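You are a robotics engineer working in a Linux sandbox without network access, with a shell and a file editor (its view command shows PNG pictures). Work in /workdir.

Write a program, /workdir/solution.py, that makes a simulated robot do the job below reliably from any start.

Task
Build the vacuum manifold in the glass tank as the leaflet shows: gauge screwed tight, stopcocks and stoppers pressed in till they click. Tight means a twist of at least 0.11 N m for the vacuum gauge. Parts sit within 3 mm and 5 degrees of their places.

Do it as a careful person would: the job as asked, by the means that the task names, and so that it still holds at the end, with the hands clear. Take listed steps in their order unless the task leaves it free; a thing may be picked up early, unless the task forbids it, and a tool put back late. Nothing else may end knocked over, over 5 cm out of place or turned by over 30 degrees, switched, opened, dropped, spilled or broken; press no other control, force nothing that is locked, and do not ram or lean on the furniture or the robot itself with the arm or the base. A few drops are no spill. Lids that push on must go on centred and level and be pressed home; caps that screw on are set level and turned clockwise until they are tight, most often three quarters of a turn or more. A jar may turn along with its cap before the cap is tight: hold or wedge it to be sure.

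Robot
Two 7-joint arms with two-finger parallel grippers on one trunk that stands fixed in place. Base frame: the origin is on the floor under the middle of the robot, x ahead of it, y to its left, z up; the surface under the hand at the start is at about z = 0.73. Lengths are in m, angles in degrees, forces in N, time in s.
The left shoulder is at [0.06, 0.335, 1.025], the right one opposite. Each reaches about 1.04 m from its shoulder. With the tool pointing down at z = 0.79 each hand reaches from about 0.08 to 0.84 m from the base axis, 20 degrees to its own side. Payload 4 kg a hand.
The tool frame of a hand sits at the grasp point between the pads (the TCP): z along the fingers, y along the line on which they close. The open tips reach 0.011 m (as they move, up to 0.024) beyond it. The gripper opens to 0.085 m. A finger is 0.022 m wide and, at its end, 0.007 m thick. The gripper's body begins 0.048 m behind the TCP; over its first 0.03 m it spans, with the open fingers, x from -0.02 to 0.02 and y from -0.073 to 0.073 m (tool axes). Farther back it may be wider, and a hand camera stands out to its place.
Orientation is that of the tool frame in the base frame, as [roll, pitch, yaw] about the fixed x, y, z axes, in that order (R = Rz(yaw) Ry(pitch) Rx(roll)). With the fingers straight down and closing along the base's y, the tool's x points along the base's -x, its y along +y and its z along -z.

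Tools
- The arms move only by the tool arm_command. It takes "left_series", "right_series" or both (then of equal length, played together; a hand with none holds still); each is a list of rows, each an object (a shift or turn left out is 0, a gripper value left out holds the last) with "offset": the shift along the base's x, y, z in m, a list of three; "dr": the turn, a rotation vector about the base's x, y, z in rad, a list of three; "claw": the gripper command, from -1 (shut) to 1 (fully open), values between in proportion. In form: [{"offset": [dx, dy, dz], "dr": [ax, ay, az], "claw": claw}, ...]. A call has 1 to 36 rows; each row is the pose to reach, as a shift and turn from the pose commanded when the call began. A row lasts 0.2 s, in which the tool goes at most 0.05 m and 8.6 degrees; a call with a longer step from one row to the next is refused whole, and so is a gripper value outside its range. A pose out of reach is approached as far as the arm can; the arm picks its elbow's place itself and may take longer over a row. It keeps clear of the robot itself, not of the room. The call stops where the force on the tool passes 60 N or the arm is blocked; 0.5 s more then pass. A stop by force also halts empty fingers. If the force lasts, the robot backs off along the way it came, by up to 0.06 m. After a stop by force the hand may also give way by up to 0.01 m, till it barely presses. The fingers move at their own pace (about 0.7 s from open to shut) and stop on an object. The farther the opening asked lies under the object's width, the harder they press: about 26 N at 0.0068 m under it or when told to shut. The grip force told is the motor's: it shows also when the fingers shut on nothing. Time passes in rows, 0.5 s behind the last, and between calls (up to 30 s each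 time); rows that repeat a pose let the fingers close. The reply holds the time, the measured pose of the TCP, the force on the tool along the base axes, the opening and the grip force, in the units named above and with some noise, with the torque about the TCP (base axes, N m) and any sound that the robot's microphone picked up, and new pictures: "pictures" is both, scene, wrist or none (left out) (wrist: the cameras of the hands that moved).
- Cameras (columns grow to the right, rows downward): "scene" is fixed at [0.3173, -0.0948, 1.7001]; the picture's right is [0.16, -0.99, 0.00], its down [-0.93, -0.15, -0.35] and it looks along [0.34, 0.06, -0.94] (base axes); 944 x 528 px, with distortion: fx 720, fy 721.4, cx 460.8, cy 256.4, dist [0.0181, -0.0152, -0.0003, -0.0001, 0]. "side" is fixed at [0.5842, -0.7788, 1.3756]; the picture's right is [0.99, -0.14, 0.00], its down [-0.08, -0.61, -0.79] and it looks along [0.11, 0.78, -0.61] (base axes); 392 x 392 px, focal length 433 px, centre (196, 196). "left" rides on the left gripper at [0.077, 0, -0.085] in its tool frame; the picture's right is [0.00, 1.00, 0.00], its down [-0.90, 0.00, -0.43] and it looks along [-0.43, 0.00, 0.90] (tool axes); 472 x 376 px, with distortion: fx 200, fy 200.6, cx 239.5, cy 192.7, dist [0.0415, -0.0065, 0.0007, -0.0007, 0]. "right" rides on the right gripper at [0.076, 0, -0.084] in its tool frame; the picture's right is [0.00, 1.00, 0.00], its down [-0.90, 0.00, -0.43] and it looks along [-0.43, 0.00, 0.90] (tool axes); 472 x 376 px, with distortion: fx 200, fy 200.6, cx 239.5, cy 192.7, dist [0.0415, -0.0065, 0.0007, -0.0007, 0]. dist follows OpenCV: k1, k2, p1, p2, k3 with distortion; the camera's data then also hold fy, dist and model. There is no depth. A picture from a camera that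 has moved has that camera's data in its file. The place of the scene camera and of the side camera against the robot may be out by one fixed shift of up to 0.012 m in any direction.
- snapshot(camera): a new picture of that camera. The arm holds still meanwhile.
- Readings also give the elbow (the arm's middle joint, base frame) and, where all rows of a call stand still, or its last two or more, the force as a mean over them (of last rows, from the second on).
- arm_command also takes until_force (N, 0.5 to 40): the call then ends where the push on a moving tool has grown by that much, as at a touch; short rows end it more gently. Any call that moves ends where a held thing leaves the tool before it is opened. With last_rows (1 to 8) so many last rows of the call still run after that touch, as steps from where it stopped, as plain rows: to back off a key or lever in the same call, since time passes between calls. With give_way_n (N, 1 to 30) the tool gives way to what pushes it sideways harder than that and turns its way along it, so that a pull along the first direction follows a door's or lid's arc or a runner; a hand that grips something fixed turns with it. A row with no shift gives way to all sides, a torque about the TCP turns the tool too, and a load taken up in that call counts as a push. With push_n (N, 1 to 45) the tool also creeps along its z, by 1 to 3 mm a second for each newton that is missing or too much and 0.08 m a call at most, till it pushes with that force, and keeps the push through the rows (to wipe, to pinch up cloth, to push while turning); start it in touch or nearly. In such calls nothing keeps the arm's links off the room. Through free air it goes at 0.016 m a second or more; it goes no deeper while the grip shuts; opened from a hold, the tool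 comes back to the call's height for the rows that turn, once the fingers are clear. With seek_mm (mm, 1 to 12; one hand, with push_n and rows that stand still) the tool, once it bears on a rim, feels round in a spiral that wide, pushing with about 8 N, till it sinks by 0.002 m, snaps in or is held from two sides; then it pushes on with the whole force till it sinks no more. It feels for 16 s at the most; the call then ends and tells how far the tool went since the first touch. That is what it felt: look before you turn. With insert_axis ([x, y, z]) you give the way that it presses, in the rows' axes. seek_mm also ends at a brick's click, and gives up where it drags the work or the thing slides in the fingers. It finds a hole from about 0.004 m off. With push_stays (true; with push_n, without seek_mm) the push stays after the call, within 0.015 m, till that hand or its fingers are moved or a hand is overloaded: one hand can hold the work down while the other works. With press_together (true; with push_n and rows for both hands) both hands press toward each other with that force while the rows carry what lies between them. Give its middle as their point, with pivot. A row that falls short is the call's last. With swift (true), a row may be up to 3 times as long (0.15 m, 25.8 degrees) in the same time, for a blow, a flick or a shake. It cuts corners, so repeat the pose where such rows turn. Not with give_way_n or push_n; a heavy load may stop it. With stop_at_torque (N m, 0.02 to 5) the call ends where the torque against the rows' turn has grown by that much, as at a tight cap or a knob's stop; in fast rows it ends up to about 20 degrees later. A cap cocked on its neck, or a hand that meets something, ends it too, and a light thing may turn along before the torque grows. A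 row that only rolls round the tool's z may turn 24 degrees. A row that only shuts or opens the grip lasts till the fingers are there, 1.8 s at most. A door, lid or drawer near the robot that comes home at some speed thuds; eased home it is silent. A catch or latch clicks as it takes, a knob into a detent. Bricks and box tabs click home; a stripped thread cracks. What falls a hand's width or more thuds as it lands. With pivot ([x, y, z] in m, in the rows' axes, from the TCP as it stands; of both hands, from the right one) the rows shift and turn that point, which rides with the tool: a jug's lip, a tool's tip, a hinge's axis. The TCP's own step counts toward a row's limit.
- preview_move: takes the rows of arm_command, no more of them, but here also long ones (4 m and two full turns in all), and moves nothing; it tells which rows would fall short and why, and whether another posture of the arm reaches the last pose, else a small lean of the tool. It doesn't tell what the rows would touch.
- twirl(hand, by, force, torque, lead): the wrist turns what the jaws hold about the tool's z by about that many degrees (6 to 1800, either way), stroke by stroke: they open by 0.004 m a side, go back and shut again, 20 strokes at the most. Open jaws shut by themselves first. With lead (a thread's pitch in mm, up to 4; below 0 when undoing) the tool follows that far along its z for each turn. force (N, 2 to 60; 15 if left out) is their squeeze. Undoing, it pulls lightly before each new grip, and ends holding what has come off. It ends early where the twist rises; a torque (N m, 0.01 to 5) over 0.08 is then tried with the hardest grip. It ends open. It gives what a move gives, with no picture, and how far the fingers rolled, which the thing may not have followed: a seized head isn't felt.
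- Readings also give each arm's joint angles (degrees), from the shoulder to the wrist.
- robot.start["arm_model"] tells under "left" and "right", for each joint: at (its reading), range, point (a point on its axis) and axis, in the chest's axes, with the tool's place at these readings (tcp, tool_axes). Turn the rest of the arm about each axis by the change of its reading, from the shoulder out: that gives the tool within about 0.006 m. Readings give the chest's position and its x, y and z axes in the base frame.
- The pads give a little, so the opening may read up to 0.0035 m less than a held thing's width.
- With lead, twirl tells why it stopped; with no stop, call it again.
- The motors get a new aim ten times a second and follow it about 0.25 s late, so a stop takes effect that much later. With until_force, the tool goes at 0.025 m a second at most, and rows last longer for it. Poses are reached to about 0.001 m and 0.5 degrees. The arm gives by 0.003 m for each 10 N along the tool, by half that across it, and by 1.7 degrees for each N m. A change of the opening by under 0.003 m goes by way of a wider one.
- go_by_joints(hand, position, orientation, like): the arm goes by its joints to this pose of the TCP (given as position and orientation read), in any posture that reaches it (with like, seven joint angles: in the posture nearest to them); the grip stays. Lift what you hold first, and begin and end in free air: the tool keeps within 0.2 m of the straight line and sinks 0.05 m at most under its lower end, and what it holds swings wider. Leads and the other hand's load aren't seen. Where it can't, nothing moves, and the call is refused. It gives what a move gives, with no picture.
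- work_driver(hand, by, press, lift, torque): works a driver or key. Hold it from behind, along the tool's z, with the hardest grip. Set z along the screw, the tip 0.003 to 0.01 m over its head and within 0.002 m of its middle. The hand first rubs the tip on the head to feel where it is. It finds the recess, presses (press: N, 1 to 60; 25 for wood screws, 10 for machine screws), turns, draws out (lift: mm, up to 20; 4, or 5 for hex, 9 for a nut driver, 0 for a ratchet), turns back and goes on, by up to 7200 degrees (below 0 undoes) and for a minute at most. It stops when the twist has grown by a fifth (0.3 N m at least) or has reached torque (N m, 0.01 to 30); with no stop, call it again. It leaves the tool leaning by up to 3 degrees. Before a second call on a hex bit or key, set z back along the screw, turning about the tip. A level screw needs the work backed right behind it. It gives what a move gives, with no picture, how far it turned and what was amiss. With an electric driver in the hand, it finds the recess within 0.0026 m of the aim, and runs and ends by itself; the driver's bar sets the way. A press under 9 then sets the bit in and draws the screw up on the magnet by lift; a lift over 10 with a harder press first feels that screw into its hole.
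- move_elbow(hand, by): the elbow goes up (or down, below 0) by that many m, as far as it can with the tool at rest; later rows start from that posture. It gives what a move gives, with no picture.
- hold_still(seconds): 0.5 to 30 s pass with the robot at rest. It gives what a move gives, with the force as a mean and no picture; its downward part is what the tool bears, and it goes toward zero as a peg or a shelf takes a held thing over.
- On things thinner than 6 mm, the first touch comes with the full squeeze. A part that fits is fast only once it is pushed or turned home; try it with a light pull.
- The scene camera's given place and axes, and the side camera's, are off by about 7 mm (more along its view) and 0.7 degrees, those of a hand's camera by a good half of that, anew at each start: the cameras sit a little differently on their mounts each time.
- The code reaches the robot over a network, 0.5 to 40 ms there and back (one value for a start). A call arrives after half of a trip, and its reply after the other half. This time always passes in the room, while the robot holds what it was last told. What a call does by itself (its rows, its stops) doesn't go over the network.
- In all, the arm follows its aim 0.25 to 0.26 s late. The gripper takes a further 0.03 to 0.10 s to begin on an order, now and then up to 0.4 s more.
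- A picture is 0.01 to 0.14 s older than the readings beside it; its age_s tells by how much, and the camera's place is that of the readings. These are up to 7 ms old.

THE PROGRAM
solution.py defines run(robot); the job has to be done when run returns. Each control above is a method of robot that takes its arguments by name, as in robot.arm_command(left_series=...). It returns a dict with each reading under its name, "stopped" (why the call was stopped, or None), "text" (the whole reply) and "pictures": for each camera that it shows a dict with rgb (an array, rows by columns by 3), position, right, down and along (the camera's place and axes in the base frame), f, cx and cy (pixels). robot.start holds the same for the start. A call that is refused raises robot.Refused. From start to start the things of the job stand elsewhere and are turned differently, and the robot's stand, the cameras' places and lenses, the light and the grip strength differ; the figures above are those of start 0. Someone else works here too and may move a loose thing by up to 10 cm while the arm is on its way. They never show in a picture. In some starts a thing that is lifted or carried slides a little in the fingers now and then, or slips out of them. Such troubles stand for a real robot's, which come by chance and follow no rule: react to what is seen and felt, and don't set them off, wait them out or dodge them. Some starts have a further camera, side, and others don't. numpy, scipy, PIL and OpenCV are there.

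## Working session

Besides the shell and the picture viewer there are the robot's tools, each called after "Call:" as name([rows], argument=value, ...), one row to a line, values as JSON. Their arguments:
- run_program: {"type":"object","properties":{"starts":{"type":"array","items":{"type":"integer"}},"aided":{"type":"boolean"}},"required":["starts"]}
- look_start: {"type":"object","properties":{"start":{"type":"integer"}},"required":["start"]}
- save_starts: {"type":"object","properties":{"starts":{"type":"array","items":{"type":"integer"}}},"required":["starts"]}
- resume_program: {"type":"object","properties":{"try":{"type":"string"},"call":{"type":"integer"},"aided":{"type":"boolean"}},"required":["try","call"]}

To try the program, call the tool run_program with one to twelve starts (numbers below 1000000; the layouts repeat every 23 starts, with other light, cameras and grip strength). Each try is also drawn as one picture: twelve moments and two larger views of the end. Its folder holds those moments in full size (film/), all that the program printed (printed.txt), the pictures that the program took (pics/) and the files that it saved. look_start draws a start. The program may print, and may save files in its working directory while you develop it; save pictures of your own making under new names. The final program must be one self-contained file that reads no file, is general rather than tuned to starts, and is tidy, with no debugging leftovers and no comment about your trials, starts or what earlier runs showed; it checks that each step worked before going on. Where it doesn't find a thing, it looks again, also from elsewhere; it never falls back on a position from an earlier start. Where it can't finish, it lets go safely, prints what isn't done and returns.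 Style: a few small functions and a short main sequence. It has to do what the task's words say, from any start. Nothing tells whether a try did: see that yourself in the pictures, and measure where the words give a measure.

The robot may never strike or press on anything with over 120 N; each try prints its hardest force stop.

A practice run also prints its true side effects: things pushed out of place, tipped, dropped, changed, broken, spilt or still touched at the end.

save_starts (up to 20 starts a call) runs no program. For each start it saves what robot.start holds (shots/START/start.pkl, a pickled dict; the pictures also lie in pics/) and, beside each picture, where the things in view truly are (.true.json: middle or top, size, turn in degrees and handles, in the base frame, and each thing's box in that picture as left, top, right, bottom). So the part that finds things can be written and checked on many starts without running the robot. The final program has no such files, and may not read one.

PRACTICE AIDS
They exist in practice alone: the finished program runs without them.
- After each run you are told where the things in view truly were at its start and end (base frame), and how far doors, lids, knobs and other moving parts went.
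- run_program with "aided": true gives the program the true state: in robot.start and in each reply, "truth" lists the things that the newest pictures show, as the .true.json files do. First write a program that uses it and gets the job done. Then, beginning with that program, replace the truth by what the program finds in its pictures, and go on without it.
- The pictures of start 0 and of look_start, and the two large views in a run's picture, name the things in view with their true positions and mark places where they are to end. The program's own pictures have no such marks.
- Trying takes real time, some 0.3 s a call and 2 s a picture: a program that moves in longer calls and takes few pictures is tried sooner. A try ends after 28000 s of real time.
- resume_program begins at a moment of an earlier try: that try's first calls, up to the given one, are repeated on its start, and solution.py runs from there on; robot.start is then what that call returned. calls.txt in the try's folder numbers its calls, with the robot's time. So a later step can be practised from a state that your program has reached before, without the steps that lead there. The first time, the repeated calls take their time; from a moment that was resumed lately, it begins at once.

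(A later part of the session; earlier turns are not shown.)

```bash
cd /workdir; ls runs | tail -12; tail -25 runs/040_start42/printed.txt | cut -c1-220; echo ------; tail -15 runs/040_start42/log.txt | cut -c1-220; free -g; nproc
```

```text
039_start4
039_start5
039_start8
040_start11
040_start13
040_start15
040_start37
040_start42
040_start51
040_start6
040_start66
040_start9
------
[58 115]   snap 20 left
[60 118]    l arm 4 p [692.  135.6 859.2] w 85.3 F [0.2, 0.0, -0.4] Mz -0.02
[61 118]   snap 21 left
[63 124]    l arm 23 p [743.  117.1 845.2] w 85.3 F [-0.2, -0.5, -0.3] Mz 0.02 q [23 64 -8 39 30 74 91] el 1.2
[64 124]   snap 22 left
[64 124]    found purple [740.7 132.9 738.4] 88 0.58 [-0.5 -0.7  0.2] T[0.3 0.1 0.6] tilt 89
[66 125]    l arm 3 p [708.3 114.6 855.4] w 85.3 F [0.0, -0.5, -2.1] Mz -0.01
[67 125]   snap 23 left
[69 131]    l arm 24 p [682.3 135.5 857.1] w 85.3 F [-0.6, -1.0, 0.6] Mz -0.03 q [  8  53   2  61 -26  64 -36] el 1.28
[70 131]   snap 24 left
[72 132]    l arm 5 p [683.  168.7 866.5] w 85.3 F [-0.5, 0.6, -0.5] Mz 0.02
[73 132]   snap 25 left
[75 139]    l arm 29 p [686.   78.2 852.8] w 85.3 F [0.2, -0.5, 0.5] Mz 0.03 q [42 61  3 56 44 70 77] el 1.22
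[76 139]   snap 26 left
[76 139]    found stopcock [709.1 118.4 743.4] 89 0.58 [-0.1  0.1 -0.4] T[ 0.9  0.1 -0.7] tilt 88 dyaw -0.5
               total        used        free      shared  buff/cache   available
Mem:               3           0           3           0           0           3
Swap:              0           0           0
2
```

```bash
cd /workdir; cat src/h_plan.py
```

```text
# ---------------------------------------------------------------- choosing a grasp

Grip = namedtuple('Grip', 'width low high alike')
GRIPS = {'rack': Grip(14, 46, 81, 180), 'gasket': Grip(60, 6, 11, 180), 'cover': Grip(60, 5, 18, 180),
         'tube': Grip(16, 40, 75, 15), 'gauge': Grip(37.7, 23, 40, 15), 'stopcock': Grip(14.5, 9, 33, 360),
         'stopper': Grip(17.8, 7, 19, 15), **dict.fromkeys(CARTRIDGES, Grip(19.4, 61.5, 70, 15))}
LEANS = np.array([0, 8, 16, 25, 35, 45, 55, 70, 90, 110, 125, 135])
SPARE, NARROW = np.array([22, 11, 5]), np.array([0, 0.6, 1.6])
Move = namedtuple('Move', 'cost arm grasp width opening seat spin release')


class Seat:
    """A place for a part on a base: a thing, another seat or None for the table. The part sinks into it by
    depth, the last of which it may drop. A seat that is not final is only a rest on the way."""

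    def __init__(self, kind, base, offset, depth=0, drop=0, final=True):
        self.kind, self.base, self.offset, self.depth, self.drop, self.final = kind, base, offset, depth, drop, final
        self.thing, self.done = None, False

    def vacate(self):
        self.thing.seat, self.thing = None, None

    @property
    def footing(self):
        return getattr(self.base, 'thing', self.base)

    @property
    def goal(self):
        return (self.footing.pose if self.footing else self.base.goal if self.base else frame()) @ self.offset


def sunk(thing, things):
    """How far a part has to rise to be clear of the hole that it may stand in."""
    return max(support(thing.middle + Z * 100, [t for t in things if t is not thing]) - thing.skin[:, 2].min(), 0)


@functools.cache
def grasps(kind):
    """Poses of the tool in the part's frame, by turn about its axis and by style, and what speaks against each."""
    width, low, high, _ = GRIPS[kind]
    long = width > 50
    styles = lattice(np.unique([LEANS, -LEANS]), (2, 4, 7, 11), (-50, -25, 0, 25, 50) if long else (-9, -5, 0, 5, 9))
    lean, depth, aside = styles[np.abs(styles[:, 0]) < 30 if long else (styles[:, 2] == 0) | (np.abs(styles[:, 0]) > 30)].T
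    height = np.where(np.abs(lean) > 90, min(low + 6, (low + high) / 2), max(high - 6, (low + high) / 2))
    tools = (frame(np.outer(aside * long, X) + np.outer(height, Z), turn(np.outer(lean, Y)) @ DOWN)
             @ frame(np.outer(aside * (not long), X) + np.outer(depth - fingertip(width), Z)))
    line = local(tools, np.outer(spread(low, high, 0.5), Z)) + (X * long * aside[:, None])[:, None] @ tools[:, :3, :3]
    touch = np.sum((np.abs(line[..., 0]) < 11) & (line[..., 2] < fingertip(width)), 1) / 2
    costs = 2.5 * ramp(touch, min(high - low, 12), 4) + NEVER * (touch < 4) + (11 - depth) / 8 + np.abs(aside) / 12
    tools = frame(axes=turn(np.outer(range(0, 360, 180 if long else 15), Z)))[:, None] @ tools
    if kind == 'stopcock':
        costs = costs + 3 * ramp(tools[..., 1, 0], -0.75, 0.7) + 1.5 * (np.arange(24) % 3 > 0)[:, None]
    shape = SHAPES[kind]
    body, lever = local(tools, shape.skin[shape.skin[:, 2] > low - 12][::3]), local(tools, shape.skin[shape.colours == 'red'])
    clash = [distance_to(solid, skin).min(-1, initial=NEVER) < room for skin, spare, room in ((body, 3, 0.7), (lever, 0, 2))
             for solid in hand_shape(round(width + spare)).solids[:7]]
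    return tools, costs + NEVER * np.any(clash, 0)


class Planner:
    """Weighs the ways to take a part to a seat, also by way of places where it is set down and gripped anew."""

    def __init__(self, bench, thing, later=()):
        self.bench, self.thing, self.kind, self.width = bench, thing, thing.kind, GRIPS[thing.kind].width
        self.others = bench.others(thing)
        self.now, self.then = Relief(self.others, bench.wall), Relief([*self.others, *later], bench.wall)
        self.beside = Relief(self.others[:1], bench.beside)
        self.tools, self.own = grasps(self.kind)
        self.pickups = self.own + self.table(thing.pose, self.now, sunk(thing, self.others))

    def crowding(self, tools, relief, width):
        """For each of SPARE, what speaks against these poses of the hand, opened by so much more than the width."""
        skins = [apply(np.float32(tools), np.float32(hand_shape(min(round(width + spare), 85)).skin)) for spare in (0, *SPARE)]
        shut, *opened = map(relief.crowding, skins)
        return np.maximum(shut, opened).T + NARROW + 3 * (self.beside.depth(skins[0], 0) > 0)[:, None]

    def opening(self, tool, relief, width):
        return min(width + SPARE[np.argmin(self.crowding(tool[None], relief, width))], 85)

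    def effort(self, tools, lift=0):
        """By arm, how hard it is to reach these poses and to rise from them."""
        strain = np.array([np.maximum(arm.strain(tools), arm.strain(shifted(tools, Z * (lift + 25))))
                           for arm in self.bench.arms])
        lean = 180 - tilt(tools)
        return lean / 12 + strain + NEVER * ((strain >= 1) | (lean > 58))

    def table(self, pose, relief, lift=0):
        """By arm, turn and style: what speaks against that grasp on the part in this pose."""
        tools = pose @ self.tools
        effort, costs = self.effort(tools, lift), np.full(tools.shape[:2], float(NEVER))
        open_ = self.own.min(0) + effort.min(0) < NEVER
        costs[open_] = self.crowding(tools[open_], relief, self.width).min(1) if open_.any() else NEVER
        return costs + effort

    def arrivals(self, seat, relief, alike):
        """The tables for a seat, with the part turned about its axis by each multiple of an angle."""
        table = self.table(shifted(seat.goal, Z * seat.drop), relief, seat.depth - seat.drop)
        return [(np.roll(table, -angle * table.shape[1] // 360, 1), seat, angle) for angle in range(0, 360, alike)]

    def free_spots(self, count):
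        """The places on the table, near the robot, that are farthest from everything."""
        leaflet = self.others[0]
        spots = apply(table_frame(leaflet), lattice(spread(-290, 290, 8), spread(-335, -40, 8), [0]))
        points = np.vstack([thing.skin[::3] for thing in self.bench.things] + self.bench.blocked)
        room = KDTree(points[:, :2]).query(spots[:, :2])[0]
        for _ in range(count):
            best = np.argmax(np.minimum(room, 80) - norm(spots - [520, 0, TABLE]) / 20)
            if room[best] > self.thing.shape.radius + 6:
                yield spots[best]
            room = np.minimum(room, norm(spots - spots[best]) / 2)

    def upright_rests(self):
        for stand in self.others:
            for pose in homes(stand, self.kind, 1.5):
                seat = Seat(self.kind, stand, pose, stand.shape.height - pose[2, 3], final=False)
                if not any(t.shape.small and norm((t.middle - seat.goal[:3, 3])[:2]) < 32 for t in self.others):
                    yield seat, 1
        for spot in self.free_spots(3):
            yield Seat(self.kind, None, frame(spot), final=False), 0 if self.kind == 'stopper' else 6

    def lying_rests(self):
        """A part that comes from upside down may have to be let go a little over the table."""
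        heights = (0, 10) if tilt(self.thing.pose) > 135 else (0,)
        for spot, angle, height in itertools.product(self.free_spots(2), range(0, 360, 45), heights):
            pose = set_down(self.kind, turn(Z * angle) @ turn(X * 90) @ turn(Z * 180))
            pose = shifted(pose, spot - apply(pose, self.thing.shape.middle) * [1, 1, 0] + Z * height)
            yield Seat(self.kind, None, pose, final=False), height

    def moves(self, seat, detours, direct=True):
        """The first moves of the ways to the seat with up to so many rests, the best first."""
        if self.pickups.min() >= NEVER:
            return
        options = self.arrivals(seat, self.then, GRIPS[self.kind].alike)
        final = len(options)
        for rests in (self.upright_rests, self.lying_rests)[:detours]:
            onward = self.own + np.min([table for table, *_ in options], 0)
            for rest, extra in rests():
                for table, _, angle in self.arrivals(rest, self.then, 15):
                    if tilt(rest.goal) < 1 or GRIPS[self.kind].alike == 15 or not 110 < angle < 250:
                        options.append((table + np.min(table + onward) + 3 + extra, rest, angle))
        options = options[0 if direct else final:]
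        onward = np.array([table for table, *_ in options] or [self.own[None] + NEVER])
        totals = self.pickups + onward.min(0)
        while totals.min() < NEVER:
            best = arm, *grasp = np.unravel_index(np.argmin(totals), totals.shape)
            _, seat, angle = options[np.argmin(onward[(slice(None), *best)])]
            tool, spin = self.tools[tuple(grasp)], frame(axes=turn(Z * angle))
            opening = self.opening(self.thing.pose @ tool, self.now, self.width)
            release = self.opening(shifted(seat.goal, Z * seat.drop) @ spin @ tool, self.then, self.width)
            yield Move(totals[best], self.bench.arms[arm], tool, self.width, opening, seat, spin, release)
            totals[arm][norm(self.tools[..., :3, 2] - tool[:3, 2]) + norm(self.tools[..., :3, 1] - tool[:3, 1]) < 0.3] = NEVER

    def pinches(self):
        """Moves that take the part as it lies, by any grasp that holds it, to a free place; the best first."""
        if self.pickups.min() < 5:
            return
        thing, leans = self.thing, np.r_[[(0, 0)], lattice((12, 19, 26, 36, 47, 56), range(0, 360, 20))]
        spin, lean = lattice(range(0, 360, 15), range(len(leans))).T
        axes = attitude(spin, heading(leans[lean, 1]) * leans[lean, :1])
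        tools = frame(thing.middle, axes[np.abs(axes[:, 2, 1]) < 0.35])
        tools = tools[self.effort(tools).min(0) < NEVER][:, None] @ frame(lattice((-12, -6, 0, 6, 12), [0], spread(-26, -11, 1.5)))
        tools, widths, costs = pinched(thing, tools.reshape(-1, 4, 4))
        costs, openings = costs + self.effort(tools, sunk(thing, self.others)), widths + 0
        itself = Relief([thing], 0)
        for width in np.unique(widths):
            some, spares = widths == width, np.minimum(width + SPARE, 85)
            crowding = self.crowding(tools[some], self.now, width) + NEVER * np.transpose(
                [itself.depth(apply(tools[some], hand_shape(opening).skin), 0) > 0 for opening in spares])
            costs[:, some], openings[some] = costs[:, some] + crowding.min(1), spares[crowding.argmin(1)]
        lying = shifted(thing.pose, -thing.middle * [1, 1, 0] - Z * thing.skin[:, 2].min())
        rests = np.array([frame(spot, turn(Z * angle)) @ lying for spot in self.free_spots(2) for angle in range(0, 360, 30)])
        for arm, i in sorted(np.argwhere(costs < NEVER), key=lambda at: costs[tuple(at)]) if len(rests) else ():
            grasp = inv(thing.pose) @ tools[i]
            there = self.effort(rests @ grasp)[arm] + self.crowding(rests @ grasp, self.now, widths[i])[:, 0]
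            if there.min() < NEVER:
                rest = Seat(self.kind, None, rests[np.argmin(there)], final=False)
                yield Move(costs[arm, i], self.bench.arms[arm], grasp, widths[i], openings[i], rest, frame(), min(widths[i] + 22, 85))


def pinched(thing, tools):
    """Of these poses of the hand, centred on the part, those whose pads would reach past its widest place on
    both sides; with the width there, and what speaks against each."""
    skin, tip = local(np.float32(tools), np.float32(thing.skin[::2])), fingertip(GRIPS[thing.kind].width)
    depth, contacts, margins = tip - 2 - skin[..., 2], [], []
    for side in (-1, 1):
        out = np.where((np.abs(skin[..., 0]) < 11) & (depth > -8), side * skin[..., 1], -NEVER)
        touching = out > out.max(1, keepdims=True) - 0.4
        margins.append(np.max(np.where(touching, depth, -NEVER), 1))
        touching &= depth >= np.minimum(margins[-1], -2)[:, None]
        contacts.append(np.sum(skin * touching[..., None], 1) / touching.sum(1, keepdims=True))
    span, middle = contacts[1] - contacts[0], (contacts[0] + contacts[1]) / 2
    width, slant = np.int_(np.rint(np.clip(span[:, 1], 0, 85))), norm(unit(span)[:, ::2])
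    margin = np.min([*margins, 9 - np.abs(middle[:, 0])], 0)
    good = (margin > -0.5) & (slant < 0.6) & (width > GRIPS[thing.kind].width - 2) & (width < 78)
    tools = tools @ frame(middle * Y + np.outer(tip - fingertip(width), Z))
    return tools[good], width[good], (12 * slant + 10 * ramp(margin, 4, -0.5) + 8 * np.abs(tools[:, 2, 1]))[good]
```

```bash
cd /workdir; cat dev/t78.py; cat dev/lib.py; cat src/e_room.py | sed -n '/^class Relief/,$p'; cat dev/debug.py; cat dev/m2.py
```

```text
exec(open('/workdir/dev/lib.py').read())
b,seats=bench_at('039_start19',74)
for t in b.things[-2:]:
    P=Planner(b,t); print(t.kind,P.pickups.min(),[(m.arm.hand,round(float(m.cost),1),int(m.width),int(m.opening),round(180-tilt(t.pose@m.grasp)),round(float((t.pose@m.grasp)[2,1]),2),round(float(apply(t.pose@m.grasp,Z*fingertip(m.width))[2]),1)) for m in itertools.islice(P.pinches(),6)])
b.things=b.things[:-1]; t=b.things[-1]
P=Planner(b,t); print(t.kind,P.pickups.min(),[(m.arm.hand,round(float(m.cost),1),int(m.width),int(m.opening),round(180-tilt(t.pose@m.grasp)),round(float((t.pose@m.grasp)[2,1]),2),round(float(apply(t.pose@m.grasp,Z*fingertip(m.width))[2]),1)) for m in itertools.islice(P.pinches(),6)])
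b,seats=bench_at('039_start19',74); t=b.things[-1]; seat=next(s for s in seats if s.kind=='stopcock'); later=[Thing(s.kind,s.goal) for s in seats[:seats.index(seat)]]
for d in (1,2):
    print(d,[(m.arm.hand,round(float(m.cost),1),round(180-tilt(t.pose@m.grasp)),round(tilt(m.seat.goal))) for m in itertools.islice(Planner(b,t,later).moves(seat,d,False),5)])
import pickle,glob,json,time,sys,os
import numpy as np,cv2
for f in sorted(glob.glob('/workdir/src/[a-y]_*.py')): exec(compile(open(f).read(),f,'exec'))
np.set_printoptions(precision=2,suppress=True,linewidth=200)
NAME={'manifold tank':'tank','collecting rack':'rack','tank gasket':'gasket','manifold cover':'cover','collecting tube':'tube','vacuum gauge':'gauge','stopcock':'stopcock','cartridge stopper':'stopper'}
def truth(n):
    out={}
    for f in sorted(glob.glob(f'/workdir/shots/{n%23}/pics/*.true.json')):
        for t in json.load(open(f))['things']: out[(t['name'],tuple(t['centre']))]=t
    return list(out.values())
def tthing(t):
    k=NAME.get(t['name'],t['name'].split()[0]); R=turn(Z*t['yaw'])
    return Thing(k,frame(np.array(t['centre'])*1000-R@(SHAPES[k].middle-Y*2.7*(k=='stopcock')),R))
def load(run,tags=('survey',)):
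    shots,log=pickle.load(open(f'/workdir/runs/{run}/shots.pkl','rb'))
    mk=lambda p,m:View(p['cam'],p,frame(np.array(p['state'][p['cam']+'_position'])*1000,Rotation.from_euler('xyz',p['state'][p['cam']+'_orientation'],degrees=True).as_matrix()),p['state'][p['cam']+'_grip_width']*1000,m)
    V=[mk(p,np.zeros(6)) for p in shots if p['tag']=='survey']
    mounts,cloud=calibrate(V)
    V=[mk(p,mounts[p['cam']]) for p in shots if p['tag']=='survey']
    return V,mounts,cloud,[(p,mk(p,mounts[p['cam']])) for p in shots if p['tag']!='survey' and p['cam'] in HANDS]
def draw(view,things,box=None,s=3,others=None,gamma=1):
    im=view.rgb[...,::-1]
    x0,y0,x1,y1=box or (0,0,472,376)
    M=np.float32([[s,0,(0.5-x0)*s-0.5],[0,s,(0.5-y0)*s-0.5]])
    im=cv2.warpAffine(im,M,(int((x1-x0)*s),int((y1-y0)*s)),flags=cv2.INTER_CUBIC); im=(255*(im/255.)**gamma).astype(np.uint8)
    for t in things:
        P=apply(t.pose,t.shape.outline(local(t.pose,view.eye))[0]); P=P[~hidden(view.eye,P,others or things)]
        for u in view.pixels(P)@M[:,:2].T+M[:,2]:
            if abs(u).max()<5000: cv2.circle(im,(int(round(u[0])),int(round(u[1]))),1 if s>2.5 else 0,(0,0,255),-1)
    return im
def crop(view,thing,size=300,pad=1.15,things=None,gamma=1,show=True):
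    c=view.pixels(thing.middle); r=max(8,pad*thing.shape.radius*200/local(view.pose,thing.middle)[2])
    return cv2.resize(draw(view,[thing] if show else [],(c[0]-r,c[1]-r,c[0]+r,c[1]+r),size/2/r,things,gamma),(size,size))
def best_views(V,t,n):
    ok=[v for v in V if v.sees(v.pixels(apply(t.pose,t.shape.skin[::7]))).mean()>0.9]
    return sorted(ok,key=lambda v:norm(v.eye-t.middle))[:n]
def grid(ims,cols,out='/workdir/pics/a.png'):
    ims=list(ims)
    while len(ims)%cols: ims.append(ims[0]*0)
    cv2.imwrite(out,np.vstack([np.hstack(ims[i:i+cols]) for i in range(0,len(ims),cols)]))
CAM=frame((77, 0, -85), np.array([[0, 1, 0], [-0.9026, 0, -0.4306], [-0.4306, 0, 0.9026]]).T)
def pics_of(run):
    shots,extra=pickle.load(open(f'/workdir/runs/{run}/shots.pkl','rb')); out=[]
    for p in shots:
        h=p['cam']; p['rgb']=cv2.imdecode(p['rgb'],1); st=p['state']
        if h+'_position' in st: out.append((h,p,frame(np.array(st[h+'_position'])*1000,Rotation.from_euler('xyz',st[h+'_orientation'],degrees=True).as_matrix()),st[h+'_grip_width']*1000))
        else: out.append((h,p,frame(np.array(p['position'])*1000,np.column_stack([p[k] for k in('right','down','along')]))@inv(CAM),85))
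    return out,extra
def load2(run,n=None):
    P,extra=pics_of(run)
    V=[View(*p,CAM,np.zeros(6)) for p in P[:12]]; cloud=calibrate(V); mounts={v.hand:v.mount for v in V}
    V=[View(*p,CAM,mounts[p[0]]) for p in P[:n]]
    tone={h:usual_table_tone([v for v in V[:12] if v.hand==h]) for h in HANDS}
    for v in V: classify(v,tone[v.hand])
    return V,find_leaflet(V[:12],cloud)

_d=open('/workdir/dev/debug.py').read()
exec(_d[_d.index('class _P'):]); _calls=[0]
def log(*a): pass
def tdiff(t): return ''
def shots_of(run): return pickle.load(open(glob.glob(f'/workdir/runs/{run}*/shots.pkl')[0],'rb'))[0]
def view_of(p,b):
    p=dict(p); p['rgb']=cv2.imdecode(p['rgb'],1); h=p['cam']; s=p['state']; arm=b.arms[h=='right']
    tool=frame(np.array(s[h+'_position'])*1000,Rotation.from_euler('xyz',s[h+'_orientation'],degrees=True).as_matrix())
    v=View(h,p,tool,s[h+'_grip_width']*1000,getattr(arm,'socket',CAM),arm.camera.mount); classify(v,arm.tone); return v
def rdir(run): return sorted(glob.glob(f'/workdir/runs/{run}*'),key=len)[0]
def shots_of(run): return pickle.load(open(rdir(run)+'/shots.pkl','rb'))[0]
def bench_at(run,call):
    R=Spy(); R.start=None
    return restore(f'{rdir(run)}/ck_{call}.gz',R)
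def first_bench(run): return bench_at(run,sorted(int(f.split('ck_')[1][:-3]) for f in glob.glob(rdir(run)+'/ck_*'))[0])[0]
def true_of(p,thing):
    same=[t for t in p['state'].get('truth',[]) if NAME.get(t['name'],t['name'].split()[0])==thing.kind]
    mid=apply(thing.pose,thing.shape.middle-Y*2.7*(thing.kind=='stopcock'))
    t=min(same,key=lambda t:norm(np.array(t['centre'])*1000-mid),default=None)
    return (np.array(t['centre'])*1000-mid,t) if t and norm(np.array(t['centre'])*1000-mid)<30 else (None,None)
def recal(run,n=21):
    """bench of an old run with the mounts worked out anew"""
    S=shots_of(run); b=first_bench(run); old=[a.camera.mount for a in b.arms]
    for a in b.arms: a.camera.mount=np.zeros(6); a.socket=CAM
    V=[view_of(p,b) for p in S[:n]]; calibrate(V[:12]); first={v.hand:v.mount for v in V[:12]}
    for v in V: v.remount(first[v.hand])
    for _ in range(2): refine(V,[t for t in b.loose() if t.score>0.5])
    for a in b.arms: a.camera=[v for v in V if v.hand==a.hand][0]
    return b,S,V,first
class Spy: pass
class Relief:
    """The height of what stands in each cell of the floor plan, grown sideways by each of MARGINS."""
    MARGINS, CROWDING = (0, 2, 4, 8, 14), np.array([NEVER, 6, 2.5, 1, 0.3, 0])
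    STEP, CORNER, SIZE = 2, np.array([0, -800]), (620, 800)

    def __init__(self, things, floor=TABLE):
        heights, points = np.full(self.SIZE, floor, np.float32), np.concatenate([thing.skin for thing in things])
        np.maximum.at(heights.reshape(-1), self.cells(points), np.float32(points[:, 2]))
        heights = cv2.morphologyEx(heights, cv2.MORPH_CLOSE, np.ones((3, 3)))
        discs = [np.uint8(norm(lattice(*[spread(-m, m, self.STEP)] * 2)) < m + 1).reshape(m + 1, -1) for m in self.MARGINS]
        self.layers = np.array([cv2.dilate(heights, disc).reshape(-1) for disc in discs])

    def cells(self, points):
        row, column = (np.clip(np.int32((points[..., i] - self.CORNER[i]) / self.STEP + 0.5), 0, self.SIZE[i] - 1)
                       for i in (0, 1))
        return row * self.SIZE[1] + column

    def depth(self, points, margin=14):
        """How far the points would have to rise to pass over everything with this margin."""
        return np.max(self.layers[self.MARGINS.index(margin)][self.cells(points)] - points[..., 2], -1)

    def crowding(self, points):
        """What speaks against lowering the points to where they are: the more, the closer they pass to things."""
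        cells, heights = self.cells(points), np.float32(points[..., 2])
        return self.CROWDING[sum(np.max(layer[cells] - heights, -1) < -1.5 for layer in self.layers)]

# ---- development only
import pickle, time, builtins, traceback, io
np.set_printoptions(precision=1, suppress=True, linewidth=200)
_log = open('log.txt', 'w'); _shots = []; _calls = [0]; _t0 = time.time(); _now = [0]; _truth = []; _arms = []
def log(*a): builtins.print(f'[{_calls[0]} {_now[0]:.0f}]', *a, file=_log, flush=True)
_NAME = {'manifold tank': 'tank', 'collecting rack': 'rack', 'tank gasket': 'gasket', 'manifold cover': 'cover', 'collecting tube': 'tube', 'vacuum gauge': 'gauge', 'stopcock': 'stopcock', 'cartridge stopper': 'stopper'}
def tdiff(thing):
    """truth minus estimate"""
    same = [t for t in _truth if _NAME.get(t['name'], t['name'].split()[0]) == thing.kind]
    mid = apply(thing.pose, thing.shape.middle - Y * 2.7 * (thing.kind == 'stopcock'))
    if not same: return ''
    t = min(same, key=lambda t: norm(np.array(t['centre']) * 1000 - mid)); d = np.array(t['centre']) * 1000 - mid
    per = {'stopcock': 360, 'tank': 360}.get(thing.kind, 0 if thing.shape.small else 180)
    if norm(d) > 30: return 'T?'
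    return f"T{d} tilt {t['tilt']}" + (f" dyaw {(t['yaw'] - bearing(thing.pose[:3, 0]) + per / 2) % per - per / 2:.1f}" if per else '')
class Spy:
    def __init__(s, robot): s.r = robot; s.start = robot.start; s.Refused = robot.Refused; s.last = dict(robot.start)
    def __getattr__(s, name):
        if name.startswith('__'): raise AttributeError(name)
        def call(**kw):
            try: r = getattr(s.r, name)(**kw)
            except s.Refused as e: log('REFUSED', name, e); raise
            s.last.update(r); _calls[0] += 1; _now[0] = r.get('time_s', _now[0])
            ex = [l for l in r['text'].split('\n') if l and not any(l.startswith(k) for k in ('left_', 'right_', 'time_s', 'chest', 'left joints', 'right joints'))]
            if name == 'snapshot':
                h = kw['camera']; p = dict(r['pictures'][h]); p['rgb'] = cv2.imencode('.png', p['rgb'])[1]; _truth[:] = r.get('truth') or []
                _shots.append(dict(p, held=[(a.load.kind, a.hold) for a in _arms if a.hand == h and a.load][-1:], cam=h, call=_calls[0], state={k: v for k, v in s.last.items() if k not in ('pictures', 'text', 'arm_model')})); log('  snap', len(_shots) - 1, h)
            elif name == 'preview_move':
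                if 'every row is in reach' not in r['text']: log('  preview', ' '.join(ex)[:300])
            else:
                h = kw.get('hand') or ('left' if 'left_series' in kw else 'right' if 'right_series' in kw else s.__dict__.get('h', 'left')); rows = kw.get(h + '_series', []); s.h = h
                log('  ', h[0], name[:3], len(rows), *[f'{k}={v}' for k, v in kw.items() if 'series' not in k and k not in ('insert_axis', 'position', 'orientation', 'like', 'hand')], 'p', np.array(r[h + '_position']) * 1000, 'w', round(r[h + '_grip_width'] * 1000, 1),
                    'F', r[h + '_ft_force'], 'Mz', r[h + '_wrist_torque'][2], *(['q', np.int_(r[h + '_joint angles']), 'el', round(r[h + '_elbow'][2], 2)] if len(rows) > 8 else []), *[e[:60] if e.startswith('stopped in') and 'changed by' in e else e[:250] for e in ex])
            return r
        return call
_pic = Arm.picture
def _picture(a): _arms[:] = [a]; return _pic(a)
Arm.picture = _picture
def save(extra=None): pickle.dump((_shots, extra), open('shots.pkl', 'wb'))
class _P(pickle.Pickler):
    def persistent_id(s, o):
        if isinstance(o, type) and globals().get(o.__name__) is o and o.__module__ == Thing.__module__: return ('class', o.__name__)
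        if isinstance(o, Spy): return ('robot', 0)
        if o is LEAFLET: return ('class', 'LEAFLET')
        if isinstance(o, Shape): return ('shape', next(k for k in SHAPES if SHAPES[k] is o))
def dump(obj, name):
    import gzip
    with gzip.open(name, 'wb', 1) as f: _P(f).dump(obj)
def undump(name, robot):
    import gzip
    class U(pickle.Unpickler):
        def persistent_load(s, p): return globals()[p[1]] if p[0] == 'class' else robot if p[0] == 'robot' else SHAPES[p[1]]
    return U(gzip.open(name)).load()
def checkpoint(bench, seats):
    b = copy.copy(bench); b.wall = b.beside = None; b.arms = [copy.copy(a) for a in bench.arms]
    for a in b.arms:
        a.camera = copy.copy(a.camera); a.camera.rgb = a.camera.smooth = a.camera.classes = None
    dump((b, seats, _calls[0]), f'ck_{_calls[0]}.gz'); log('CHECKPOINT', _calls[0])
def restore(name, robot):
    b, seats, _calls[0] = undump(name, robot); b.wall, b.beside = surroundings(b.things[0]); return b, seats
RESUME = None
_fill, _run = fill, run
def fill(bench, seat, seats):
    if not seat.thing: checkpoint(bench, seats)
    _fill(bench, seat, seats)
def patch(b, seats):
    for a in b.arms: a.__dict__.setdefault('clicks', 0)
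    for t in b.things: t.__dict__.setdefault('exact', True)
    for s in seats: s.__dict__.setdefault('done', bool(s.thing))
def run(robot):
    spy = Spy(robot)
    try:
        if RESUME:
            b, seats = restore(RESUME, spy); patch(b, seats)
            if 'before' in globals(): before(b, seats)
            persist(b, assemble, seats, tries=2)
            for a in b.arms: b.park(a)
        else: _run(spy)
    except Exception: log(traceback.format_exc()); print('EXC', traceback.format_exc()[-200:])
    log('END'); print('real', round(time.time() - _t0)); save()
```

```bash
cd /workdir; cat src/j_job.py
```

```text
# ---------------------------------------------------------------- the job

def leaflet_seats(tank):
    """The seats of all parts, in the leaflet's order."""
    rack = Seat('rack', tank, frame(Z * 12), 84)
    tubes = [Seat('tube', rack, frame((x, 0, 4)), 42, 11) for x in sorted(PORTS, key=abs, reverse=True)]
    gasket = Seat('gasket', tank, frame(Z * 90), 6, 1.2)
    cover = Seat('cover', gasket, frame(Z * 6), 5)
    stopcocks = [Seat('stopcock', cover, frame((x, 0, 9)), 9) for x in PORTS]
    cartridges = [Seat(colour, cover, frame((x, 0, 32)), 10) for colour, x in zip(CARTRIDGES, PORTS)]
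    stoppers = [Seat('stopper', below, frame(Z * 63), 7) for below in cartridges]
    return [rack, *tubes, gasket, cover, Seat('gauge', cover, frame(Z * 13), 5), *stopcocks, *cartridges, *stoppers]


def feasible(bench, thing, move):
    arm, start = move.arm, thing.pose @ move.grasp
    end, relief = shifted(move.seat.goal, Z * move.seat.drop) @ move.spin @ move.grasp, bench.relief(arm)
    bench.park(*[other for other in bench.arms if other is not arm])
    return arm.manages(np.r_[arm.route(start, relief), arm.route(end, relief, start)])


def best_move(bench, things, seat, later=(), direct=True):
    """One of the things and the first move that takes it toward the seat, or to a rest if direct is false."""
    planners = [Planner(bench, thing, later) for thing in things]
    for detours in (0, 1, 2, 3)[not direct:1 + 3 * things[0].shape.small]:
        options = [(planner.thing, move) for planner in planners for move in
                   itertools.islice(planner.moves(seat, detours, direct) if detours < 3 else planner.pinches(), 5)]
        for thing, move in sorted(options, key=lambda option: option[1].cost):
            if (move.cost < 12 + 12 * detours or detours > 1 or not thing.shape.small) and feasible(bench, thing, move):
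                log('MOVE', thing.kind, thing.middle, round(tilt(thing.pose)), move.arm.hand + 'PINCH%d' % move.width * (detours == 3), round(move.cost, 1), 'lean', round(180 - tilt(move.grasp)), 'open', move.opening, move.release, 'to', 'seat' if move.seat is seat else (move.seat.base and move.seat.base.kind, move.seat.goal[:3, 3], round(tilt(move.seat.goal))))
                return thing, move
    return things[0], None


def verify(bench, seats, views):
    """The parts in these seats as they are seen. One that does not show there is looked for elsewhere."""
    def amiss(seat):
        return not (seen[seat].score > 0.35 and norm(gap(seat.goal, seen[seat].pose)[0]) < 3)

    seen = {seat: bench.refit(seat.thing, views) for seat in seats}
    for seat in seats:
        if amiss(seat) or not seen[seat].exact:
            shape = seat.thing.shape
            points = shape.skin[shape.colours == 'red'][::2] * [1, 1.1, 1] if seat.kind == 'stopcock' else shape.edges[::6, 0] + Z
            views = bench.look_over(apply(seat.goal, points), 1.5, 170, views=views)
            seen[seat] = bench.refit(seat.thing, views)
        log('   placed', seat.kind, round(seen[seat].score, 2), seen[seat].exact, *gap(seat.goal, seen[seat].pose), tdiff(seen[seat]))
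        if amiss(seat) and seen[seat].score < 0.45:
            part = seat.thing
            if seen[seat].score < 0.2:
                seat.vacate()
            bench.look_for([part])
            if seat.thing:
                print(f'Not sure: a {seat.kind} does not show clearly in its place, nor anywhere else.')
    return list(seen.values())


def make_sure(bench, move, clicks):
    """See that the part just fitted sits right and that nothing has popped out; else press or turn it again."""
    arm, seat, part = move.arm, move.seat, move.seat.thing
    for allowed in (2.5, 2.5, 3.5, 4, 4.5):
        seen, = verify(bench, [seat], [arm.view()])
        askew = part.kind == 'stopcock' and seen.exact and norm(gap(seen.pose, seat.goal)[1]) > allowed
        if not seat.thing or not askew and arm.clicks >= clicks:
            return
        part.pose = seen.pose
        others = itertools.islice(Planner(bench, part).moves(seat, 0), 8 * (part.kind == 'stopcock'))
        same = move._replace(grasp=move.spin @ move.grasp, opening=move.release)
        reseat(bench, next((other for other in others if other.arm is arm and feasible(bench, part, other)), same), clicks)
    print(f'Not done: a {part.kind} is not squarely clicked in.')


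def carry(bench, thing, move):
    """Take the thing to the move's seat; if it will not go in, put it back."""
    arm, seat = move.arm, move.seat
    take(bench, thing, move)
    origin, clicks = Seat(thing.kind, None, thing.pose, sunk(thing, bench.things), final=False), arm.clicks
    arm.rise(origin.depth + 20)
    for attempt in range(4 if seat.base else 1):
        try:
            place(bench, move)
            break
        except Trouble as trouble:
            log('TROUBLE', trouble)
            if not arm.load:
                raise
            bench.look_for(trouble.doubted or [bench.the('tank') if seat.final else seat.footing] * (attempt == 1))
    else:
        bench.blocked.append(seat.goal[:3, 3])
        place(bench, move._replace(seat=origin, spin=frame(), release=move.opening))
        raise Trouble(f'the {thing.kind} did not go in', thing)
    bench.confirmed.clear()
    if seat.final and seat.kind != 'tube':
        make_sure(bench, move, clicks + (seat.kind in CLICKS))
    elif not seat.final and (tilt(seat.goal) > 1 or not bench.refit(thing, [arm.view()]).score > 0.5):
        bench.inspect(thing)


def set_aside(bench, thing, seats):
    """Move a small part to where it is in nobody's way and can be fetched in its turn."""
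    seat = next(seat for seat in seats if seat.kind == thing.kind and not seat.thing)
    later = [Thing(s.kind, s.goal) for s in seats[:seats.index(seat)] if not s.thing]
    same = sorted((t for t in bench.loose() if t.kind == thing.kind), key=lambda t: norm(t.middle - thing.middle))
    thing, move = best_move(bench, same[:1], seat, later, False) if same else (thing, None)
    if not move:
        raise Trouble(f'there is no way to move the {thing.kind} aside', thing)
    carry(bench, thing, move)


def hemmed_in(bench, thing, seats):
    """Whether the part will be much harder to grip in its turn, with the manifold half built, than it is now."""
    last = max(i for i, seat in enumerate(seats) if seat.kind == thing.kind)
    earlier = [Thing(seat.kind, seat.goal) for seat in seats[:last]]
    gone = {t.kind for t in earlier} - {thing.kind}
    planner = Planner(bench, thing)
    then = Relief([t for t in planner.others if t.kind not in gone] + earlier, bench.wall)
    return np.min(planner.own + planner.table(thing.pose, then)) > np.clip(planner.pickups.min() + 2, 5.5, 20)


def overhanging(bench, thing):
    """The small parts that reach over a large one."""
    inner = apply(thing.pose, thing.shape.skin - thing.shape.normals * 1.5)
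    return [other for other in bench.loose() if other is not thing and other.shape.small and not thing.shape.small
            and norm(other.middle - thing.middle) < 130 and Relief([other], 0).depth(inner, 0) > 0]


def neighbours(bench, thing):
    """The small parts round a thing, the nearest first."""
    away = {other: KDTree(thing.skin).query(other.middle)[0] for other in bench.loose()
            if other is not thing and other.shape.small and other.kind != 'tube'}
    return sorted((other for other in away if away[other] < 70), key=away.get)


def advance(bench, seat, seats):
    """Make one move toward filling the seat."""
    things = [thing for thing in bench.loose() if thing.kind == seat.kind]
    if not things:
        raise Trouble(f'no {seat.kind} was found')
    obstacles = overhanging(bench, things[0])
    thing, move = (things[0], None) if obstacles else best_move(bench, things, seat)
    if move:
        return carry(bench, thing, move)
    for other in obstacles or neighbours(bench, thing):
        return set_aside(bench, other, seats)
    raise Trouble(f'there is no way to take the {seat.kind} to its place', thing)


def fill(bench, seat, seats):
    if seat.kind == 'gauge':
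        bench.look_for()
    for _ in range(8):
        if not seat.thing:
            advance(bench, seat, seats)
    if not seat.thing:
        raise Trouble(f'the {seat.kind} did not reach its place')
    if seat.kind == 'gauge' and not seat.done:
        screw_in(bench, seat.thing)
        seat.offset = shifted(seat.offset, -Z * THREAD)
        seat.thing.pose = seat.goal
    seat.done = True


def persist(bench, step, *arguments, tries=6):
    """Try a step till it works, looking after each trouble for what may have moved."""
    trouble = None
    for _ in range(tries):
        try:
            if trouble:
                bench.look_for(trouble.doubted)
            return step(bench, *arguments)
        except Trouble as error:
            trouble = error
            log('TROUBLE', trouble)
            free_hands(bench)
    raise trouble


def free_hands(bench):
    """Set down gently whatever a hand still holds."""
    for arm in bench.arms:
        if arm.load:
            with contextlib.suppress(Trouble):
                bench.travel(arm, shifted(arm.pose, next(Planner(bench, arm.load).free_spots(1), arm.load.middle) - arm.load.middle + Z * 120))
                arm.follow([shifted(arm.pose, -Z * 125)], 4, until_force=3)
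                let_go(arm, min(arm.opening + 15, 85), 60)


def clear_the_way(bench, seats):
    """Set aside the small parts that the growing manifold would hem in, the easiest first."""
    parts = [thing for thing in bench.loose() if thing.shape.small and thing.kind != 'tube' and hemmed_in(bench, thing, seats)]
    for thing in sorted(parts, key=lambda part: Planner(bench, part).pickups.min()):
        with contextlib.suppress(Trouble):
            persist(bench, set_aside, thing, seats, tries=3)


def last_look(bench, seats):
    tops = [seat for seat in seats if seat.kind == 'stopper' and seat.thing]
    verify(bench, tops, bench.look_over(np.concatenate([seat.thing.skin[::9] + Z for seat in tops]), 1, 200))


def assemble(bench, seats):
    """Fill the seats in their order, look over the finished manifold, and fit again what has come off."""
    for _ in range(3):
        for seat in seats:
            if not (seat.thing and seat.done):
                persist(bench, fill, seat, seats)
        persist(bench, last_look, seats, tries=2)
        if all(seat.thing for seat in seats):
            return
    raise Trouble('a stopper did not stay in')


def run(robot):
    bench, seats = Bench(robot), []
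    try:
        persist(bench, Bench.survey, tries=2)
        if not bench.the('tank'):
            raise Trouble('the tank was not found')
        seats = leaflet_seats(bench.the('tank'))
        clear_the_way(bench, seats)
        assemble(bench, seats)
    except (Trouble, robot.Refused) as trouble:
        free_hands(bench)
        print(f'Not finished: {trouble}. Not done:', ', '.join(s.kind for s in seats if not (s.thing and s.done)) or 'all')
    for arm in bench.arms:
        bench.park(arm)
```

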